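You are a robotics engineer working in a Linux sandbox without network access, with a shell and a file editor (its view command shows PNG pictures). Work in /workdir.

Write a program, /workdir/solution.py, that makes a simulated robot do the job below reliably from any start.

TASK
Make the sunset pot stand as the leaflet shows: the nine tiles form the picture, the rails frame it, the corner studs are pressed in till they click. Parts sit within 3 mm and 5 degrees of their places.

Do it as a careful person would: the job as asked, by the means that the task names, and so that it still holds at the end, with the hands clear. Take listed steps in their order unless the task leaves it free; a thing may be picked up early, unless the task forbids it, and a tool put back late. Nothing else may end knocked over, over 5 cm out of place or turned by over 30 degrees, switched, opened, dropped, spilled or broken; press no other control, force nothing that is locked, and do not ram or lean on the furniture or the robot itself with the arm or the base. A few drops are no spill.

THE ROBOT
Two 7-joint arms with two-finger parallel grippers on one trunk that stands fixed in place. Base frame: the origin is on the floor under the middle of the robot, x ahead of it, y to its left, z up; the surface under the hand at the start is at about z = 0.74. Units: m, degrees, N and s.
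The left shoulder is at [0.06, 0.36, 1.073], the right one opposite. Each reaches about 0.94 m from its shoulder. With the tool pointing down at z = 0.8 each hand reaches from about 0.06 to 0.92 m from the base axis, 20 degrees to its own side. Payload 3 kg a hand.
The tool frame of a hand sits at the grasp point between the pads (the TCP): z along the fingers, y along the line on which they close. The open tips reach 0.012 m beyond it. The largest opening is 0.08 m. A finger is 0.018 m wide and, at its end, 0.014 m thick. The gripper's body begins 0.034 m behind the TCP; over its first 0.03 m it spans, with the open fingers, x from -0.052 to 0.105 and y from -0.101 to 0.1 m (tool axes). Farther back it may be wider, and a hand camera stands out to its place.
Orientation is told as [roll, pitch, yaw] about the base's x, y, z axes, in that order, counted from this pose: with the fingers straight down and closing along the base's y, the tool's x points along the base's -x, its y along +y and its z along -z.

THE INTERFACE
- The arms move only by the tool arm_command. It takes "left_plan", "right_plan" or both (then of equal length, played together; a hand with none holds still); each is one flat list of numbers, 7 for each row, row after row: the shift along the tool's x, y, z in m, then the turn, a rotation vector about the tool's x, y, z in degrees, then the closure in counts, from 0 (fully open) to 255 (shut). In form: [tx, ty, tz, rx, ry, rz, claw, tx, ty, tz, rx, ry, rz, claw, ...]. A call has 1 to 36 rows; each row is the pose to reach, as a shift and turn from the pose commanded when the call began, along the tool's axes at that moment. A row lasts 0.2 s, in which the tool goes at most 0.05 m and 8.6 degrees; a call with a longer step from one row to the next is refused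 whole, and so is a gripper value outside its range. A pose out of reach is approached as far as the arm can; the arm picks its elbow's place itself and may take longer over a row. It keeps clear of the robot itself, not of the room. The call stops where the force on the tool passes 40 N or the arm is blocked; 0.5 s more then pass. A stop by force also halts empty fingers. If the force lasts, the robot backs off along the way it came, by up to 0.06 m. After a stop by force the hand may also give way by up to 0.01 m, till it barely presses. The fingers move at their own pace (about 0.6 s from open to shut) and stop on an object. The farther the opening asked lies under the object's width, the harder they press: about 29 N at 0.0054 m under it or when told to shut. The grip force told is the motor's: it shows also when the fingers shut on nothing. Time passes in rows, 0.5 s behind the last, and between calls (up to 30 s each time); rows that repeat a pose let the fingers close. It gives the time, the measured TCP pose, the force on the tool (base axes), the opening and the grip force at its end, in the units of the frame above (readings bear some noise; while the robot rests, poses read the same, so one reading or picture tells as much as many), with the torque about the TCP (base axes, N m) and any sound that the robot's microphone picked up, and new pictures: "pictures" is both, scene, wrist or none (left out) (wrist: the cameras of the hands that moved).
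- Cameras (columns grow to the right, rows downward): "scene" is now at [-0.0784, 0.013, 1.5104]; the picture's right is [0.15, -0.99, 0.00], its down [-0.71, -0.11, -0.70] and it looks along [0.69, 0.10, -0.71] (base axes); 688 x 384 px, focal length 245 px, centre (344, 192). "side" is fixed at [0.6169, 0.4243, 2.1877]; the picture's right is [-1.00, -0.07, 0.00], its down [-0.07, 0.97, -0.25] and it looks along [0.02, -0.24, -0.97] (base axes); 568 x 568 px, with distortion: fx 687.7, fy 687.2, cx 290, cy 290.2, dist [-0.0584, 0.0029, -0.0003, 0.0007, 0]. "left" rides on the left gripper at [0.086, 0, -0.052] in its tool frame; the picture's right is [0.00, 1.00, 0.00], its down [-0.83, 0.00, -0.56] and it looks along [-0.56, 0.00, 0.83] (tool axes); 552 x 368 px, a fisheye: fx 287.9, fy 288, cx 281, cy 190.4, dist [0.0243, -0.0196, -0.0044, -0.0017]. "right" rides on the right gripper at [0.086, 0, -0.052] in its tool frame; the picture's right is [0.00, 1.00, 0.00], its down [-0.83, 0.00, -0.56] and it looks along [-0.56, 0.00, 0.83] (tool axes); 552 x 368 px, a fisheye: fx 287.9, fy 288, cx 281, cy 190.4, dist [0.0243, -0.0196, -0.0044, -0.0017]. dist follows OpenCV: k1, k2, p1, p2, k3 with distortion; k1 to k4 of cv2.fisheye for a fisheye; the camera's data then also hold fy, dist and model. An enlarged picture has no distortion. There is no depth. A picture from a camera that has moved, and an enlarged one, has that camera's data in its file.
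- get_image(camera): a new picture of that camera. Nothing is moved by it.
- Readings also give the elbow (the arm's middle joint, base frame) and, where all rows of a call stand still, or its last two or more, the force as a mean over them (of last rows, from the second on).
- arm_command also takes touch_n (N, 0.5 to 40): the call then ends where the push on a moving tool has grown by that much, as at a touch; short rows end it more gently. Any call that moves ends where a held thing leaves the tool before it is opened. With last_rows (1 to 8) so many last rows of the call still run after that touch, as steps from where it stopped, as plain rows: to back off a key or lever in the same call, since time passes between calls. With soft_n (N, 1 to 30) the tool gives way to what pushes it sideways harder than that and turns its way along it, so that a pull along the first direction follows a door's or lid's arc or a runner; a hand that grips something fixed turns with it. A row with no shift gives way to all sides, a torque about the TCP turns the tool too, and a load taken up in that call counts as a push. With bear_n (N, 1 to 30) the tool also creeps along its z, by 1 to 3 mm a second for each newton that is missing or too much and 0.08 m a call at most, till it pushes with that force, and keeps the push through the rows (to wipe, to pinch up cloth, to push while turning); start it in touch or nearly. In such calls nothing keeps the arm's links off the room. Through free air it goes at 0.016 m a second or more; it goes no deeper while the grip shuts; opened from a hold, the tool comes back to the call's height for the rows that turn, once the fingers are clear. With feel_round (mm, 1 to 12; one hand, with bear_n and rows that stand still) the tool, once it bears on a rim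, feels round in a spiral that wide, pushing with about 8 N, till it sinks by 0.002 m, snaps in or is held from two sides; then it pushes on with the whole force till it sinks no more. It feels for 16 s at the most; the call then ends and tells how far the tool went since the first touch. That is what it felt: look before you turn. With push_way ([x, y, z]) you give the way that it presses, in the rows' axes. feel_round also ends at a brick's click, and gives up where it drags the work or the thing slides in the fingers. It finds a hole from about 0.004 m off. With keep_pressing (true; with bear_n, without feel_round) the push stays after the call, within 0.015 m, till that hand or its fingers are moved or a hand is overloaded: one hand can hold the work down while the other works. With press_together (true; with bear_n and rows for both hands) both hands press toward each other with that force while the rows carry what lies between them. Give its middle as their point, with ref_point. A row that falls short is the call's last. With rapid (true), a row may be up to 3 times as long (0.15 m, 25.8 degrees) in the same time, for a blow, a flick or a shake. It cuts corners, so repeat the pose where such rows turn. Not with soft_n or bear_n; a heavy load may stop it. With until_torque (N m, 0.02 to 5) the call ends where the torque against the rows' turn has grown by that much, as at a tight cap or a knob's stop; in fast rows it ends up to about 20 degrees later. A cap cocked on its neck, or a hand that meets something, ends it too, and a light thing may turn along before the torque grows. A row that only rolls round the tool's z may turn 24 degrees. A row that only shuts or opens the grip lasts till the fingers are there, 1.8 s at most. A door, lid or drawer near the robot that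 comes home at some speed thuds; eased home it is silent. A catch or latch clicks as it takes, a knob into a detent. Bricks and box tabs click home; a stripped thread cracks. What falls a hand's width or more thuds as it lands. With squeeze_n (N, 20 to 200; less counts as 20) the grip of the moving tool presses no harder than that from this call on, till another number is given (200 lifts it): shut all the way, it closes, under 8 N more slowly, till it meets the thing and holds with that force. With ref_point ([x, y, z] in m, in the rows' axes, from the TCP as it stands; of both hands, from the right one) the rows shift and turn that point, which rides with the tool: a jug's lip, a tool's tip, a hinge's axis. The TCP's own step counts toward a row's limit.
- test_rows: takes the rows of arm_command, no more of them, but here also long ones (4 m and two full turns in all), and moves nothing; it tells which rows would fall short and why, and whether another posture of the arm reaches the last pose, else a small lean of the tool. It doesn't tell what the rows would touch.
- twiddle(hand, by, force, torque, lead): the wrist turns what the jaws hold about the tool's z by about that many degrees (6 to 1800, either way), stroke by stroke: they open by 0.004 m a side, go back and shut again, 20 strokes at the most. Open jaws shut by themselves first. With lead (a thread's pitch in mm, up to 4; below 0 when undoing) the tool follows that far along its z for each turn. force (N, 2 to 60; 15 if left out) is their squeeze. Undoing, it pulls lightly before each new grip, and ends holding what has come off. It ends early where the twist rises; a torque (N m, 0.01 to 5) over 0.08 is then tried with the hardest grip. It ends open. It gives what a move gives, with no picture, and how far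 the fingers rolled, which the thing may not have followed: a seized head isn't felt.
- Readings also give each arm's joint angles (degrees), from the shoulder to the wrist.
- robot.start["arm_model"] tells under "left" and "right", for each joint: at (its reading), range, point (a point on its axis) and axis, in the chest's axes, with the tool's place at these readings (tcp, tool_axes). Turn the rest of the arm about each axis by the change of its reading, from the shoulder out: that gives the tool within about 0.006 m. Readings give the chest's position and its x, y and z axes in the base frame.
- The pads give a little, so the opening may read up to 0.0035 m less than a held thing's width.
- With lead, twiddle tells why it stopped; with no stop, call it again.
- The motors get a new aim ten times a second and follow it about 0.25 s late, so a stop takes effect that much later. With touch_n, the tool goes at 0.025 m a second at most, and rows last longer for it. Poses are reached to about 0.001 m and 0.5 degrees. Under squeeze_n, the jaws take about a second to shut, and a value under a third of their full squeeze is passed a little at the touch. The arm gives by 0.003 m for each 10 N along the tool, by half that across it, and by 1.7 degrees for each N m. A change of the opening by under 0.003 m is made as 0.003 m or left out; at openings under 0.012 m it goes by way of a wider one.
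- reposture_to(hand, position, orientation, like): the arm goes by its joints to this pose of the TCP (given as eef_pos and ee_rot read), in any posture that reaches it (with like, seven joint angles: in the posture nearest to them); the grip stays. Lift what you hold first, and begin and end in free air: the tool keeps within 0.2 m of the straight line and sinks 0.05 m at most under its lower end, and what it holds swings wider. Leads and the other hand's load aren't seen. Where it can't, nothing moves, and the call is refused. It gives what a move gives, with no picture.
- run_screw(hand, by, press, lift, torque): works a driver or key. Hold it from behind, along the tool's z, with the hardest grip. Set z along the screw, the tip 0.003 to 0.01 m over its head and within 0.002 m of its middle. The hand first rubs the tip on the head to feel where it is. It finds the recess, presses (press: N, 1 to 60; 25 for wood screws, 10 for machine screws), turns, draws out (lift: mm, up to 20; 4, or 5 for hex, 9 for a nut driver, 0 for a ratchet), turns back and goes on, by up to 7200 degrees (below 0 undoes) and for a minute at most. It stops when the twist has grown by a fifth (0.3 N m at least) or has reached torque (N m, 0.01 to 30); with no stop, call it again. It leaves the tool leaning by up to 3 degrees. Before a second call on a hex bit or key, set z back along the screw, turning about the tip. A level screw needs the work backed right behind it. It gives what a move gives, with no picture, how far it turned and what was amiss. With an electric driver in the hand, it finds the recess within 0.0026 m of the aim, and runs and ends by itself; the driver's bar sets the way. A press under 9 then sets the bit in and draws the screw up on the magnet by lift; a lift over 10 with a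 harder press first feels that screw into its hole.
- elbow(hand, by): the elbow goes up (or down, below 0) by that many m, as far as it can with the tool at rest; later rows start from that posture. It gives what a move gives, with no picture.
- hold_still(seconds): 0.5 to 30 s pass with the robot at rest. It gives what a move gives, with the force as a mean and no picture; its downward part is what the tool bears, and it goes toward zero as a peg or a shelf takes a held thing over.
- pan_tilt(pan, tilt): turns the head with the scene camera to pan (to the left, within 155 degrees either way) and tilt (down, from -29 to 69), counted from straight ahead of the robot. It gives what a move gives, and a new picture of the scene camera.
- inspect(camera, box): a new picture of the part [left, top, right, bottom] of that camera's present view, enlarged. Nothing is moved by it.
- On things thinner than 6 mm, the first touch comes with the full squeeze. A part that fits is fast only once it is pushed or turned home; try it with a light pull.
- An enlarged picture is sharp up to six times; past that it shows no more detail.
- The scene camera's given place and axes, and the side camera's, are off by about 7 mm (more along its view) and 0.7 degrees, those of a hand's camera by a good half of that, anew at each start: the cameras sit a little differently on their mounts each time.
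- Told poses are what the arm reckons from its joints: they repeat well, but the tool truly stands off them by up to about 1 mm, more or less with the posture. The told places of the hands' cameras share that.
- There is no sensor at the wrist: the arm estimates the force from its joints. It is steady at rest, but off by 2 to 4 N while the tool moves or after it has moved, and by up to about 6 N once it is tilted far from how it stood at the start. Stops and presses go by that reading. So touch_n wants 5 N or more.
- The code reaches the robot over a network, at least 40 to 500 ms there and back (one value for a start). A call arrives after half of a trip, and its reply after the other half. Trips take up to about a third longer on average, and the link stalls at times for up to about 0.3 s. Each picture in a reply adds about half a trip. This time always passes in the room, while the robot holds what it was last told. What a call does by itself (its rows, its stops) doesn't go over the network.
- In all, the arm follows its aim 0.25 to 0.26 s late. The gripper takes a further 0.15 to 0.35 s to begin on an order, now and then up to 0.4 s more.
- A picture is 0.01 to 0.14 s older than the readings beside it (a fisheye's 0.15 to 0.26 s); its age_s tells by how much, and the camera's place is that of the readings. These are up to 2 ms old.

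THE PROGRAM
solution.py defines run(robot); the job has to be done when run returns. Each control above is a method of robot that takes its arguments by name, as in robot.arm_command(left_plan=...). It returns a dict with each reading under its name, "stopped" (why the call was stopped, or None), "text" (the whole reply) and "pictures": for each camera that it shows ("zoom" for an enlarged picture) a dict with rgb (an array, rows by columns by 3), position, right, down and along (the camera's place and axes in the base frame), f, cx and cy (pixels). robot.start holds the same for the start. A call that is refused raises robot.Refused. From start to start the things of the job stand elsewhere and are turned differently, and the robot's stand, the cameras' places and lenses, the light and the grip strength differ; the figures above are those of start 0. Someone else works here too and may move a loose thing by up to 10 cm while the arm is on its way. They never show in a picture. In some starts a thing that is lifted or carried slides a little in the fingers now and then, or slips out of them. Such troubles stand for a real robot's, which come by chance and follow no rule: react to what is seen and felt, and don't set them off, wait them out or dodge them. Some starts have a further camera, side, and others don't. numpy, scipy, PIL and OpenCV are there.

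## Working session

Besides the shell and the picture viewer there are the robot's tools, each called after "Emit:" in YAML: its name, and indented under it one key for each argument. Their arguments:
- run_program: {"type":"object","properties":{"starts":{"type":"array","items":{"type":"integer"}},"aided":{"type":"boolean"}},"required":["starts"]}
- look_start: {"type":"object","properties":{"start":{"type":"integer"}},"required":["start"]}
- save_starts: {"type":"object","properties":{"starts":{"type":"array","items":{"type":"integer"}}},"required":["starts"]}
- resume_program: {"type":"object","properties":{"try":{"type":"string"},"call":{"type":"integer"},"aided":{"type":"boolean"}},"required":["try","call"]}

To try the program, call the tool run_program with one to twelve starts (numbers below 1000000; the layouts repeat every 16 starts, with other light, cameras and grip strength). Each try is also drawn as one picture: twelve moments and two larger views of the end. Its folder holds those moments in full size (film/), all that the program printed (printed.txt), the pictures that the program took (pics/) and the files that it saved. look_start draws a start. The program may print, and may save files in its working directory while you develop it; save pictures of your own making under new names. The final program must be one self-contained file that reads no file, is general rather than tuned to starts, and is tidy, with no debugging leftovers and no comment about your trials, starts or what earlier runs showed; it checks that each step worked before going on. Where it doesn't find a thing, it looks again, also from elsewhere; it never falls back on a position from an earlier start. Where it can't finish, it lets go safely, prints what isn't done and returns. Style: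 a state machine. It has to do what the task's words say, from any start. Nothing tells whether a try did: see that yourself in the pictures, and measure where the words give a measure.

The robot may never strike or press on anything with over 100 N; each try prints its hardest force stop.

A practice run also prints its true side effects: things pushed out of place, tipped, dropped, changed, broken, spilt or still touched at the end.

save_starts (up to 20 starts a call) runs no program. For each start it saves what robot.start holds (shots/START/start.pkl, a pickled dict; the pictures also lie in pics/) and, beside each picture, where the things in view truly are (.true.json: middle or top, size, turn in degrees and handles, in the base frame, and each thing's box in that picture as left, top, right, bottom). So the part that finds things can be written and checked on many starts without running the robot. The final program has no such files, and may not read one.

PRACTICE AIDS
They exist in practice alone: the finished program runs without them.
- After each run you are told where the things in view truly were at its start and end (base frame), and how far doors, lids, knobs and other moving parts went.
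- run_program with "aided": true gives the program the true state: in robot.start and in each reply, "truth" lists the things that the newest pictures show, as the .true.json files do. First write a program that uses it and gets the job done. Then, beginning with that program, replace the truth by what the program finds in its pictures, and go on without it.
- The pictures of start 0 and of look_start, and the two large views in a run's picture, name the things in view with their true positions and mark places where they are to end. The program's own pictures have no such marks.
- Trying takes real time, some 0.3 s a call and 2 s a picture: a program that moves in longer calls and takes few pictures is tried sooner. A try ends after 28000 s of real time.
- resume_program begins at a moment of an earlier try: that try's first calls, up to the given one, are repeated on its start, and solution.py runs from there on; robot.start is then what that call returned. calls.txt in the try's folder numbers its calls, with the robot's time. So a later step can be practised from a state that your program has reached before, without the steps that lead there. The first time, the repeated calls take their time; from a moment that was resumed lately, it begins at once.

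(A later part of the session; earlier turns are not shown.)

Emit:
run_program:
  starts: [200,201,202,203,204,205,206,207,208,209]

```text
start 200: the program ran to its end; ended at 967 s after 495 calls; force stops 0; side effects: none; picture: runs/025_start200/film.png
truly, at the start (base frame, m): gull tile middle [0.626, 0.467, 0.752], turned -147.0 degrees; cloud tile middle [0.933, 0.423, 0.751], turned -98.0 degrees; flock tile middle [0.612, 0.276, 0.755], turned -175.0 degrees; shore tile middle [0.755, 0.338, 0.755], turned -152.0 degrees; sail tile middle [0.837, 0.448, 0.755], turned -72.0 degrees; sun tile middle [0.631, 0.138, 0.755], turned 14.0 degrees; bow tile middle [0.826, 0.238, 0.755], turned 90.0 degrees; stern tile middle [0.927, 0.339, 0.752], turned -18.0 degrees; wave tile middle [0.573, 0.355, 0.753], turned 99.0 degrees; frame rail middle [0.795, -0.11, 0.758], turned 0.0 degrees; frame rail middle [0.606, -0.172, 0.758], turned 80.0 degrees; frame rail middle [0.795, -0.214, 0.758], turned 0.0 degrees; frame rail middle [0.795, -0.266, 0.758], turned 0.0 degrees; corner stud middle [0.604, -0.345, 0.763], turned 163.0 degrees; corner stud middle [0.664, -0.326, 0.763], turned -60.0 degrees; corner stud middle [0.858, -0.333, 0.763], turned -40.0 degrees
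truly, at the end (base frame, m): gull tile middle [0.842, 0.103, 0.769], turned -90.0 degrees; cloud tile middle [0.842, 0.05, 0.769], turned -90.0 degrees; flock tile middle [0.842, -0.004, 0.769], turned -91.0 degrees; shore tile middle [0.79, 0.103, 0.769], turned -90.0 degrees; sail tile middle [0.79, 0.05, 0.769], turned -90.0 degrees; sun tile middle [0.789, -0.002, 0.769], turned -91.0 degrees; bow tile middle [0.736, 0.102, 0.769], turned -90.0 degrees; stern tile middle [0.737, 0.05, 0.769], turned -90.0 degrees; wave tile middle [0.736, -0.003, 0.769], turned -91.0 degrees; frame rail middle [0.877, 0.051, 0.768], turned 90.0 degrees; frame rail middle [0.702, 0.05, 0.768], turned 90.0 degrees; frame rail middle [0.789, -0.038, 0.768], turned 0.0 degrees; frame rail middle [0.788, 0.138, 0.768], turned 0.0 degrees; corner stud middle [0.702, 0.138, 0.773], turned -180.0 degrees; corner stud middle [0.702, -0.038, 0.773], turned 0.0 degrees; corner stud middle [0.878, -0.038, 0.773], turned 0.0 degrees
The pot stand is built; its parts are seen within 1.0 mm of their places.

start 201: the program ran to its end; ended at 3647 s after 1803 calls; force stops 0; side effects: none; picture: runs/025_start201/film.png
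truly, at the start (base frame, m): gull tile middle [0.823, 0.391, 0.755], turned 153.0 degrees; cloud tile middle [0.592, 0.292, 0.755], turned 165.0 degrees; flock tile middle [0.638, -0.055, 0.755], turned 61.0 degrees; shore tile middle [0.587, 0.377, 0.755], turned 93.0 degrees; sail tile middle [0.696, 0.514, 0.745], turned 98.0 degrees; sun tile middle [0.573, 0.15, 0.753], turned 102.0 degrees; bow tile middle [0.931, 0.371, 0.751], turned 58.0 degrees; stern tile middle [0.853, 0.244, 0.755], turned -152.0 degrees; wave tile middle [0.583, 0.454, 0.754], turned 75.0 degrees; frame rail middle [0.673, -0.341, 0.758], turned -9.0 degrees; frame rail middle [0.795, -0.095, 0.758], turned 13.0 degrees; frame rail middle [0.795, -0.214, 0.758], turned 0.0 degrees; frame rail middle [0.795, -0.266, 0.758], turned 0.0 degrees; corner stud middle [0.669, -0.139, 0.763], turned -122.0 degrees; corner stud middle [0.571, -0.066, 0.753], turned 174.0 degrees; corner stud middle [0.564, -0.211, 0.751], turned -169.0 degrees
truly, at the end (base frame, m): gull tile middle [0.736, 0.104, 0.769], turned -89.0 degrees; cloud tile middle [0.737, 0.051, 0.769], turned -90.0 degrees; flock tile middle [0.736, -0.002, 0.769], turned -90.0 degrees; shore tile middle [0.684, 0.104, 0.769], turned -89.0 degrees; sail tile middle [0.684, 0.051, 0.769], turned -90.0 degrees; sun tile middle [0.684, -0.002, 0.769], turned -90.0 degrees; bow tile middle [0.63, 0.104, 0.769], turned -90.0 degrees; stern tile middle [0.631, 0.051, 0.769], turned -89.0 degrees; wave tile middle [0.631, -0.002, 0.769], turned -90.0 degrees; frame rail middle [0.683, 0.139, 0.768], turned 0.0 degrees; frame rail middle [0.772, 0.052, 0.768], turned 90.0 degrees; frame rail middle [0.684, -0.037, 0.768],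 turned 0.0 degrees; frame rail middle [0.595, 0.05, 0.768], turned 90.0 degrees; corner stud middle [0.596, -0.037, 0.773], turned -89.0 degrees; corner stud middle [0.771, 0.139, 0.773], turned -180.0 degrees; corner stud middle [0.772, -0.037, 0.773], turned -90.0 degrees
 not where it was.
In the step survey: OpenCV(4.12.0) /io/opencv/modules/imgproc/src/imgwarp.cpp:1703: error: (-215:Assertion failed) !_map1.empty() in function 'remap'
.
In the step survey: the base is not where it was.
In the step survey: OpenCV(4.12.0) /io/opencv/modules/imgproc/src/imgwarp.cpp:1703: error: (-215:Assertion failed) !_map1.empty() in function 'remap'
.
In the step survey: the base is not where it was.
In the step survey: OpenCV(4.12.0) /io/opencv/modules/imgproc/src/imgwarp.cpp:1703: error: (-215:Assertion failed) !_map1.empty() in function 'remap'
.
In the step survey: the base is not where it was.
In the step survey: the base is not where it was.
In the step survey: OpenCV(4.12.0) /io/opencv/modules/imgproc/src/imgwarp.cpp:1703: error: (-215:Assertion failed) !_map1.empty() in function 'remap'
.
In the step survey: OpenCV(4.12.0) /io/opencv/modules/imgproc/src/imgwarp.cpp:1703: error: (-215:Assertion failed) !_map1.empty() in function 'remap'
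.
In the step survey: OpenCV(4.12.0) /io/opencv/modules/imgproc/src/imgwarp.cpp:1703: error: (-215:Assertion failed) !_map1.empty() in function 'remap'
.
In the step survey: the base is not where it was.
In the step survey: the base is not where it was.
In the step survey: OpenCV(4.12.0) /io/opencv/modules/imgproc/src/imgwarp.cpp:1703: error: (-215:Assertion failed) !_map1.empty() in function 'remap'
.
In the step survey: OpenCV(4.12.0) /io/opencv/modules/imgproc/src/imgwarp.cpp:1703: error: (-215:Assertion failed) !_map1.empty() in function 'remap'
.
In the step survey: the base is not where it was.
In the step survey: OpenCV(4.12.0) /io/opencv/modules/imgproc/src/imgwarp.cpp:1703: error: (-215:Assertion failed) !_map1.empty() in function 'remap'
.
In the step survey: the base is not where it was.
In the step survey: the base is not where it was.
In the step survey: OpenCV(4.12.0) /io/opencv/modules/imgproc/src/imgwarp.cpp:1703: error: (-215:Assertion failed) !_map1.empty() in function 'remap'
.
In the step survey: OpenCV(4.12.0) /io/opencv/modules/imgproc/src/imgwarp.cpp:1703: error: (-215:Assertion failed) !_map1.empty() in function 'remap'
.
In the step survey: the base is not where it was.
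In the step survey: the base is not where it was.
In the step survey: the base is not where it was.
In the step survey: OpenCV(4.12.0) /io/opencv/modules/imgproc/src/imgwarp.cpp:1703: error: (-215:Assertion failed) !_map1.empty() in function 'remap'
.
Not done: pushing the stand back to where the base stood

start 202: the program ran to its end; ended at 892 s after 508 calls; force stops 0; side effects: none; picture: runs/025_start202/film.png
truly, at the start (base frame, m): gull tile middle [0.835, 0.257, 0.755], turned 72.0 degrees; cloud tile middle [0.607, 0.245, 0.755], turned -32.0 degrees; flock tile middle [0.885, 0.175, 0.755], turned 159.0 degrees; shore tile middle [0.57, 0.058, 0.753], turned 82.0 degrees; sail tile middle [0.869, 0.403, 0.754], turned 55.0 degrees; sun tile middle [0.713, 0.23, 0.755], turned -116.0 degrees; bow tile middle [0.661, 0.34, 0.755], turned 89.0 degrees; stern tile middle [0.588, 0.158, 0.755], turned 161.0 degrees; wave tile middle [0.734, 0.413, 0.752], turned 75.0 degrees; frame rail middle [0.795, -0.16, 0.758], turned 0.0 degrees; frame rail middle [0.789, -0.393, 0.758], turned 0.0 degrees; frame rail middle [0.824, -0.268, 0.758], turned -177.0 degrees; frame rail middle [0.795, -0.316, 0.758], turned 0.0 degrees; corner stud middle [0.623, -0.215, 0.763], turned -172.0 degrees; corner stud middle [0.661, -0.377, 0.763], turned 48.0 degrees; corner stud middle [0.563, -0.156, 0.753], turned -86.0 degrees
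truly, at the end (base frame, m): gull tile middle [0.842, 0.054, 0.769], turned -89.0 degrees; cloud tile middle [0.843, 0.001, 0.769], turned -90.0 degrees; flock tile middle [0.841, -0.052, 0.769], turned -91.0 degrees; shore tile middle [0.79, 0.054, 0.769], turned -90.0 degrees; sail tile middle [0.791, 0.001, 0.769], turned -90.0 degrees; sun tile middle [0.789, -0.052, 0.769], turned -91.0 degrees; bow tile middle [0.738, 0.054, 0.769], turned -90.0 degrees; stern tile middle [0.738, 0.001, 0.769], turned -90.0 degrees; wave tile middle [0.737, -0.052, 0.769], turned -91.0 degrees; frame rail middle [0.878, 0.001, 0.768], turned 90.0 degrees; frame rail middle [0.79, 0.089, 0.768], turned 0.0 degrees; frame rail middle [0.702, 0.001, 0.768], turned -90.0 degrees; frame rail middle [0.789, -0.087, 0.768], turned 0.0 degrees; corner stud middle [0.702, -0.087, 0.773], turned 180.0 degrees; corner stud middle [0.703, 0.089, 0.773], turned 89.0 degrees; corner stud middle [0.879, 0.089, 0.773], turned -90.0 degrees
In the step fit_in: the rail left the fingers.
The pot stand is built; its parts are seen within 1.2 mm of their places.

start 203: the program ran to its end; ended at 1159 s after 596 calls; force stops 0; side effects: none; picture: runs/025_start203/film.png
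truly, at the start (base frame, m): gull tile middle [0.744, 0.427, 0.745], turned 0.0 degrees; cloud tile middle [0.612, 0.207, 0.755], turned 129.0 degrees; flock tile middle [0.603, -0.048, 0.755], turned -160.0 degrees; shore tile middle [0.59, 0.331, 0.755], turned 10.0 degrees; sail tile middle [0.859, 0.142, 0.755], turned 15.0 degrees; sun tile middle [0.748, 0.115, 0.755], turned -2.0 degrees; bow tile middle [0.75, 0.275, 0.755], turned 103.0 degrees; stern tile middle [0.622, 0.063, 0.755], turned 51.0 degrees; wave tile middle [0.859, 0.233, 0.755], turned 2.0 degrees; frame rail middle [0.928, -0.287, 0.748], turned -86.0 degrees; frame rail middle [0.795, -0.262, 0.758], turned 0.0 degrees; frame rail middle [0.795, -0.314, 0.758], turned 0.0 degrees; frame rail middle [0.756, -0.366, 0.758], turned 0.0 degrees; corner stud middle [0.581, -0.169, 0.763], turned -122.0 degrees; corner stud middle [0.598, -0.34, 0.763], turned -172.0 degrees; corner stud middle [0.582, -0.397, 0.763], turned 128.0 degrees
truly, at the end (base frame, m): gull tile middle [0.842, 0.003, 0.769], turned -90.0 degrees; cloud tile middle [0.843, -0.05, 0.769], turned -90.0 degrees; flock tile middle [0.843, -0.104, 0.769], turned -90.0 degrees; shore tile middle [0.79, 0.002, 0.769], turned -90.0 degrees; sail tile middle [0.79, -0.051, 0.769], turned -90.0 degrees; sun tile middle [0.79, -0.104, 0.769], turned -91.0 degrees; bow tile middle [0.736, 0.001, 0.769], turned -90.0 degrees; stern tile middle [0.738, -0.051, 0.769], turned -90.0 degrees; wave tile middle [0.737, -0.103, 0.769], turned -90.0 degrees; frame rail middle [0.878, -0.05, 0.768], turned -90.0 degrees; frame rail middle [0.789, -0.139, 0.768], turned 0.0 degrees; frame rail middle [0.702, -0.051, 0.768], turned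 90.0 degrees; frame rail middle [0.789, 0.037, 0.768], turned 0.0 degrees; corner stud middle [0.702, 0.037, 0.773], turned -90.0 degrees; corner stud middle [0.702, -0.139, 0.773], turned 180.0 degrees; corner stud middle [0.878, 0.037, 0.773], turned 180.0 degrees
In the step choose: no way is open to fit the far rail.
In the step choose: no way is open to fit the far rail.
In the step fit_in: the rail left the fingers.
In the step fit_in: the rail left the fingers.
In the step pick: the stud left the fingers.
The pot stand is built; its parts are seen within 1.1 mm of their places.

start 204: the program ran to its end; ended at 817 s after 492 calls; force stops 0; side effects: none; picture: runs/025_start204/film.png
truly, at the start (base frame, m): gull tile middle [0.919, 0.404, 0.753], turned -45.0 degrees; cloud tile middle [0.777, 0.252, 0.755], turned 5.0 degrees; flock tile middle [0.877, 0.279, 0.755], turned 86.0 degrees; shore tile middle [0.679, 0.215, 0.755], turned 165.0 degrees; sail tile middle [0.639, 0.404, 0.755], turned -166.0 degrees; sun tile middle [0.583, 0.27, 0.755], turned -89.0 degrees; bow tile middle [0.751, 0.382, 0.755], turned 98.0 degrees; stern tile middle [0.62, 0.123, 0.755], turned 133.0 degrees; wave tile middle [0.718, 0.46, 0.752], turned 85.0 degrees; frame rail middle [0.795, -0.11, 0.758], turned 0.0 degrees; frame rail middle [0.795, -0.162, 0.758], turned 0.0 degrees; frame rail middle [0.795, -0.214, 0.758], turned 0.0 degrees; frame rail middle [0.795, -0.266, 0.758], turned 0.0 degrees; corner stud middle [0.845, -0.323, 0.763], turned -130.0 degrees; corner stud middle [0.594, -0.293, 0.763], turned -31.0 degrees; corner stud middle [0.689, -0.324, 0.763], turned -72.0 degrees
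truly, at the end (base frame, m): gull tile middle [0.842, 0.102, 0.769], turned -90.0 degrees; cloud tile middle [0.842, 0.05, 0.769], turned -90.0 degrees; flock tile middle [0.842, -0.003, 0.769], turned -90.0 degrees; shore tile middle [0.789, 0.103, 0.769], turned -90.0 degrees; sail tile middle [0.79, 0.05, 0.769], turned -90.0 degrees; sun tile middle [0.789, -0.003, 0.769], turned -90.0 degrees; bow tile middle [0.736, 0.103, 0.769], turned -90.0 degrees; stern tile middle [0.737, 0.05, 0.769], turned -91.0 degrees; wave tile middle [0.736, -0.002, 0.769], turned -91.0 degrees; frame rail middle [0.877, 0.049, 0.768], turned 90.0 degrees; frame rail middle [0.789, -0.038, 0.768], turned 0.0 degrees; frame rail middle [0.702, 0.05, 0.768], turned 90.0 degrees; frame rail middle [0.789, 0.138, 0.768], turned 0.0 degrees; corner stud middle [0.702, 0.138, 0.773], turned -90.0 degrees; corner stud middle [0.702, -0.038, 0.773], turned -1.0 degrees; corner stud middle [0.878, -0.038, 0.773], turned -90.0 degrees
The pot stand is built; its parts are seen within 0.8 mm of their places.

start 205: the program ran to its end; ended at 1079 s after 516 calls; force stops 0; side effects: none; picture: runs/025_start205/film.png
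truly, at the start (base frame, m): gull tile middle [0.761, 0.517, 0.751], turned 99.0 degrees; cloud tile middle [0.658, 0.337, 0.755], turned 172.0 degrees; flock tile middle [0.833, 0.276, 0.755], turned -109.0 degrees; shore tile middle [0.747, 0.433, 0.755], turned 153.0 degrees; sail tile middle [0.862, 0.476, 0.755], turned 134.0 degrees; sun tile middle [0.748, 0.31, 0.755], turned 65.0 degrees; bow tile middle [0.859, 0.385, 0.755], turned 100.0 degrees; stern tile middle [0.651, 0.255, 0.755], turned 32.0 degrees; wave tile middle [0.623, 0.517, 0.752], turned 21.0 degrees; frame rail middle [0.686, -0.156, 0.758], turned -89.0 degrees; frame rail middle [0.612, 0.063, 0.758], turned 118.0 degrees; frame rail middle [0.795, -0.164, 0.758], turned 0.0 degrees; frame rail middle [0.795, -0.216, 0.758], turned 0.0 degrees; corner stud middle [0.787, -0.283, 0.763], turned 1.0 degrees; corner stud middle [0.615, -0.258, 0.763], turned 8.0 degrees; corner stud middle [0.562, -0.199, 0.753], turned 80.0 degrees
truly, at the end (base frame, m): gull tile middle [0.841, 0.154, 0.769], turned -89.0 degrees; cloud tile middle [0.841, 0.101, 0.769], turned -90.0 degrees; flock tile middle [0.841, 0.048, 0.769], turned -91.0 degrees; shore tile middle [0.788, 0.154, 0.769], turned -89.0 degrees; sail tile middle [0.788, 0.101, 0.769], turned -90.0 degrees; sun tile middle [0.788, 0.048, 0.769], turned -91.0 degrees; bow tile middle [0.735, 0.154, 0.769], turned -90.0 degrees; stern tile middle [0.736, 0.101, 0.769], turned -90.0 degrees; wave tile middle [0.736, 0.049, 0.769], turned -90.0 degrees; frame rail middle [0.876, 0.101, 0.768], turned -90.0 degrees; frame rail middle [0.788, 0.189, 0.768], turned -180.0 degrees; frame rail middle [0.788, 0.013, 0.768], turned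 0.0 degrees; frame rail middle [0.7, 0.101, 0.768], turned 90.0 degrees; corner stud middle [0.701, 0.013, 0.773], turned 0.0 degrees; corner stud middle [0.877, 0.013, 0.773], turned 0.0 degrees; corner stud middle [0.877, 0.189, 0.773], turned 90.0 degrees
In the step fit_in: the tile left the fingers.
In the step fit_in: the rail left the fingers.
The pot stand is built; its parts are seen within 1.1 mm of their places.

start 206: the program ran to its end; ended at 793 s after 473 calls; force stops 0; side effects: none; picture: runs/025_start206/film.png
truly, at the start (base frame, m): gull tile middle [0.644, 0.246, 0.755], turned -156.0 degrees; cloud tile middle [0.648, 0.469, 0.752], turned -35.0 degrees; flock tile middle [0.604, 0.098, 0.755], turned -159.0 degrees; shore tile middle [0.569, 0.255, 0.752], turned -92.0 degrees; sail tile middle [0.856, 0.404, 0.755], turned -101.0 degrees; sun tile middle [0.736, 0.417, 0.755], turned 107.0 degrees; bow tile middle [0.646, 0.381, 0.755], turned -35.0 degrees; stern tile middle [0.861, 0.228, 0.755], turned -155.0 degrees; wave tile middle [0.853, 0.325, 0.755], turned 17.0 degrees; frame rail middle [0.772, -0.175, 0.758], turned 178.0 degrees; frame rail middle [0.782, -0.344, 0.758], turned -25.0 degrees; frame rail middle [0.795, -0.214, 0.758], turned 0.0 degrees; frame rail middle [0.816, -0.273, 0.758], turned -3.0 degrees; corner stud middle [0.606, -0.282, 0.763], turned -106.0 degrees; corner stud middle [0.82, -0.115, 0.763], turned 145.0 degrees; corner stud middle [0.708, -0.125, 0.763], turned 75.0 degrees
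truly, at the end (base frame, m): gull tile middle [0.843, 0.103, 0.769], turned -89.0 degrees; cloud tile middle [0.844, 0.051, 0.769], turned -90.0 degrees; flock tile middle [0.844, -0.002, 0.769], turned -90.0 degrees; shore tile middle [0.79, 0.103, 0.769], turned -89.0 degrees; sail tile middle [0.791, 0.05, 0.769], turned -89.0 degrees; sun tile middle [0.79, -0.003, 0.769], turned -90.0 degrees; bow tile middle [0.738, 0.102, 0.769], turned -89.0 degrees; stern tile middle [0.738, 0.05, 0.769], turned -89.0 degrees; wave tile middle [0.738, -0.002, 0.769], turned -90.0 degrees; frame rail middle [0.879, 0.051, 0.768], turned -90.0 degrees; frame rail middle [0.79, 0.138, 0.768], turned 1.0 degrees; frame rail middle [0.791, -0.038, 0.768], turned 0.0 degrees; frame rail middle [0.703, 0.05, 0.768], turned 90.0 degrees; corner stud middle [0.703, 0.138, 0.773], turned -90.0 degrees; corner stud middle [0.88, -0.037, 0.773], turned -179.0 degrees; corner stud middle [0.704, -0.038, 0.773], turned 89.0 degrees
The pot stand is built; its parts are seen within 1.3 mm of their places.

start 207: the program ran to its end; ended at 998 s after 549 calls; force stops 0; side effects: none; picture: runs/025_start207/film.png
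truly, at the start (base frame, m): gull tile middle [0.625, 0.577, 0.751], turned -31.0 degrees; cloud tile middle [0.889, 0.529, 0.755], turned -42.0 degrees; flock tile middle [0.759, 0.591, 0.745], turned 132.0 degrees; shore tile middle [0.676, 0.438, 0.755], turned 103.0 degrees; sail tile middle [0.932, 0.428, 0.751], turned 40.0 degrees; sun tile middle [0.783, 0.32, 0.755], turned 101.0 degrees; bow tile middle [0.831, 0.438, 0.755], turned 104.0 degrees; stern tile middle [0.587, 0.3, 0.755], turned -169.0 degrees; wave tile middle [0.577, 0.394, 0.754], turned -40.0 degrees; frame rail middle [0.795, -0.01, 0.758], turned 0.0 degrees; frame rail middle [0.702, -0.063, 0.758], turned -5.0 degrees; frame rail middle [0.795, -0.114, 0.758], turned 0.0 degrees; frame rail middle [0.795, -0.166, 0.758], turned 0.0 degrees; corner stud middle [0.597, 0.014, 0.763], turned 92.0 degrees; corner stud middle [0.815, -0.213, 0.763], turned 2.0 degrees; corner stud middle [0.752, -0.246, 0.763], turned -123.0 degrees
truly, at the end (base frame, m): gull tile middle [0.842, 0.204, 0.769], turned -90.0 degrees; cloud tile middle [0.842, 0.15, 0.769], turned -90.0 degrees; flock tile middle [0.842, 0.098, 0.769], turned -90.0 degrees; shore tile middle [0.789, 0.203, 0.769], turned -90.0 degrees; sail tile middle [0.789, 0.15, 0.769], turned -90.0 degrees; sun tile middle [0.789, 0.098, 0.769], turned -90.0 degrees; bow tile middle [0.736, 0.203, 0.769], turned -90.0 degrees; stern tile middle [0.737, 0.15, 0.769], turned -90.0 degrees; wave tile middle [0.737, 0.098, 0.769], turned -90.0 degrees; frame rail middle [0.877, 0.151, 0.768], turned -90.0 degrees; frame rail middle [0.789, 0.239, 0.768], turned 0.0 degrees; frame rail middle [0.789, 0.063, 0.768], turned 0.0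 degrees; frame rail middle [0.702, 0.151, 0.768], turned 90.0 degrees; corner stud middle [0.701, 0.239, 0.773], turned 90.0 degrees; corner stud middle [0.878, 0.063, 0.773], turned 0.0 degrees; corner stud middle [0.702, 0.063, 0.773], turned -90.0 degrees
In the step pick: the fingers missed the stud.
In the step pick: the rail left the fingers.
The pot stand is built; its parts are seen within 1.2 mm of their places.

start 208: the program ran to its end; ended at 1167 s after 588 calls; force stops 0; side effects: none; picture: runs/025_start208/film.png
truly, at the start (base frame, m): gull tile middle [0.751, 0.475, 0.751], turned 60.0 degrees; cloud tile middle [0.61, 0.337, 0.755], turned 31.0 degrees; flock tile middle [0.854, 0.205, 0.755], turned -35.0 degrees; shore tile middle [0.599, 0.459, 0.753], turned 146.0 degrees; sail tile middle [0.9, 0.333, 0.755], turned -139.0 degrees; sun tile middle [0.682, 0.237, 0.755], turned 103.0 degrees; bow tile middle [0.84, 0.462, 0.752], turned -4.0 degrees; stern tile middle [0.587, 0.176, 0.755], turned 12.0 degrees; wave tile middle [0.806, 0.294, 0.755], turned -19.0 degrees; frame rail middle [0.583, -0.104, 0.758], turned 87.0 degrees; frame rail middle [0.773, -0.135, 0.758], turned 28.0 degrees; frame rail middle [0.795, -0.214, 0.758], turned 0.0 degrees; frame rail middle [0.795, -0.266, 0.758], turned 0.0 degrees; corner stud middle [0.599, -0.319, 0.763], turned 96.0 degrees; corner stud middle [0.789, -0.392, 0.751], turned 173.0 degrees; corner stud middle [0.735, -0.347, 0.763], turned 97.0 degrees
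truly, at the end (base frame, m): gull tile middle [0.842, 0.103, 0.769], turned -89.0 degrees; cloud tile middle [0.843, 0.05, 0.769], turned -90.0 degrees; flock tile middle [0.842, -0.003, 0.769], turned -90.0 degrees; shore tile middle [0.79, 0.102, 0.769], turned -90.0 degrees; sail tile middle [0.79, 0.05, 0.769], turned -90.0 degrees; sun tile middle [0.79, -0.003, 0.769], turned -91.0 degrees; bow tile middle [0.737, 0.102, 0.769], turned -89.0 degrees; stern tile middle [0.738, 0.05, 0.769], turned -90.0 degrees; wave tile middle [0.738, -0.002, 0.769], turned -90.0 degrees; frame rail middle [0.702, 0.05, 0.768], turned 90.0 degrees; frame rail middle [0.878, 0.05, 0.768], turned 90.0 degrees; frame rail middle [0.79, -0.038, 0.768], turned 0.0 degrees; frame rail middle [0.789, 0.137, 0.768], turned 0.0 degrees; corner stud middle [0.702, 0.138, 0.773], turned 90.0 degrees; corner stud middle [0.879, -0.038, 0.773], turned -180.0 degrees; corner stud middle [0.703, -0.038, 0.773], turned 90.0 degrees
In the step fit_in: the tile left the fingers.
In the step fit_in: the stud left the fingers.
The pot stand is built; its parts are seen within 1.6 mm of their places.

start 209: the program ran to its end; ended at 1063 s after 529 calls; force stops 0; side effects: none; picture: runs/025_start209/film.png
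truly, at the start (base frame, m): gull tile middle [0.876, 0.521, 0.755], turned -9.0 degrees; cloud tile middle [0.776, 0.581, 0.75], turned -119.0 degrees; flock tile middle [0.84, 0.315, 0.755], turned -88.0 degrees; shore tile middle [0.782, 0.431, 0.755], turned 172.0 degrees; sail tile middle [0.639, 0.562, 0.752], turned 74.0 degrees; sun tile middle [0.664, 0.472, 0.755], turned 80.0 degrees; bow tile middle [0.694, 0.392, 0.755], turned 102.0 degrees; stern tile middle [0.626, 0.307, 0.755], turned -104.0 degrees; wave tile middle [0.906, 0.399, 0.755], turned -1.0 degrees; frame rail middle [0.61, 0.169, 0.758], turned -91.0 degrees; frame rail middle [0.795, -0.062, 0.758], turned 0.0 degrees; frame rail middle [0.795, -0.114, 0.758], turned 0.0 degrees; frame rail middle [0.795, -0.166, 0.758], turned 0.0 degrees; corner stud middle [0.552, -0.1, 0.751], turned 174.0 degrees; corner stud middle [0.601, 0.058, 0.763], turned 117.0 degrees; corner stud middle [0.6, -0.001, 0.763], turned 45.0 degrees
truly, at the end (base frame, m): gull tile middle [0.843, 0.203, 0.769], turned -90.0 degrees; cloud tile middle [0.843, 0.15, 0.769], turned -90.0 degrees; flock tile middle [0.843, 0.097, 0.769], turned -90.0 degrees; shore tile middle [0.79, 0.202, 0.769], turned -89.0 degrees; sail tile middle [0.79, 0.15, 0.769], turned -90.0 degrees; sun tile middle [0.789, 0.097, 0.769], turned -91.0 degrees; bow tile middle [0.738, 0.203, 0.769], turned -90.0 degrees; stern tile middle [0.738, 0.15, 0.769], turned -91.0 degrees; wave tile middle [0.737, 0.098, 0.769], turned -91.0 degrees; frame rail middle [0.79, 0.238, 0.768], turned 180.0 degrees; frame rail middle [0.878, 0.15, 0.768], turned 90.0 degrees; frame rail middle [0.789, 0.062, 0.768], turned 0.0 degrees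; frame rail middle [0.702, 0.15, 0.768], turned 90.0 degrees; corner stud middle [0.878, 0.062, 0.773], turned -91.0 degrees; corner stud middle [0.703, 0.238, 0.773], turned 180.0 degrees; corner stud middle [0.879, 0.238, 0.773], turned 90.0 degrees
In the step fit_in: the tile left the fingers.
The pot stand is built; its parts are seen within 1.3 mm of their places.
```

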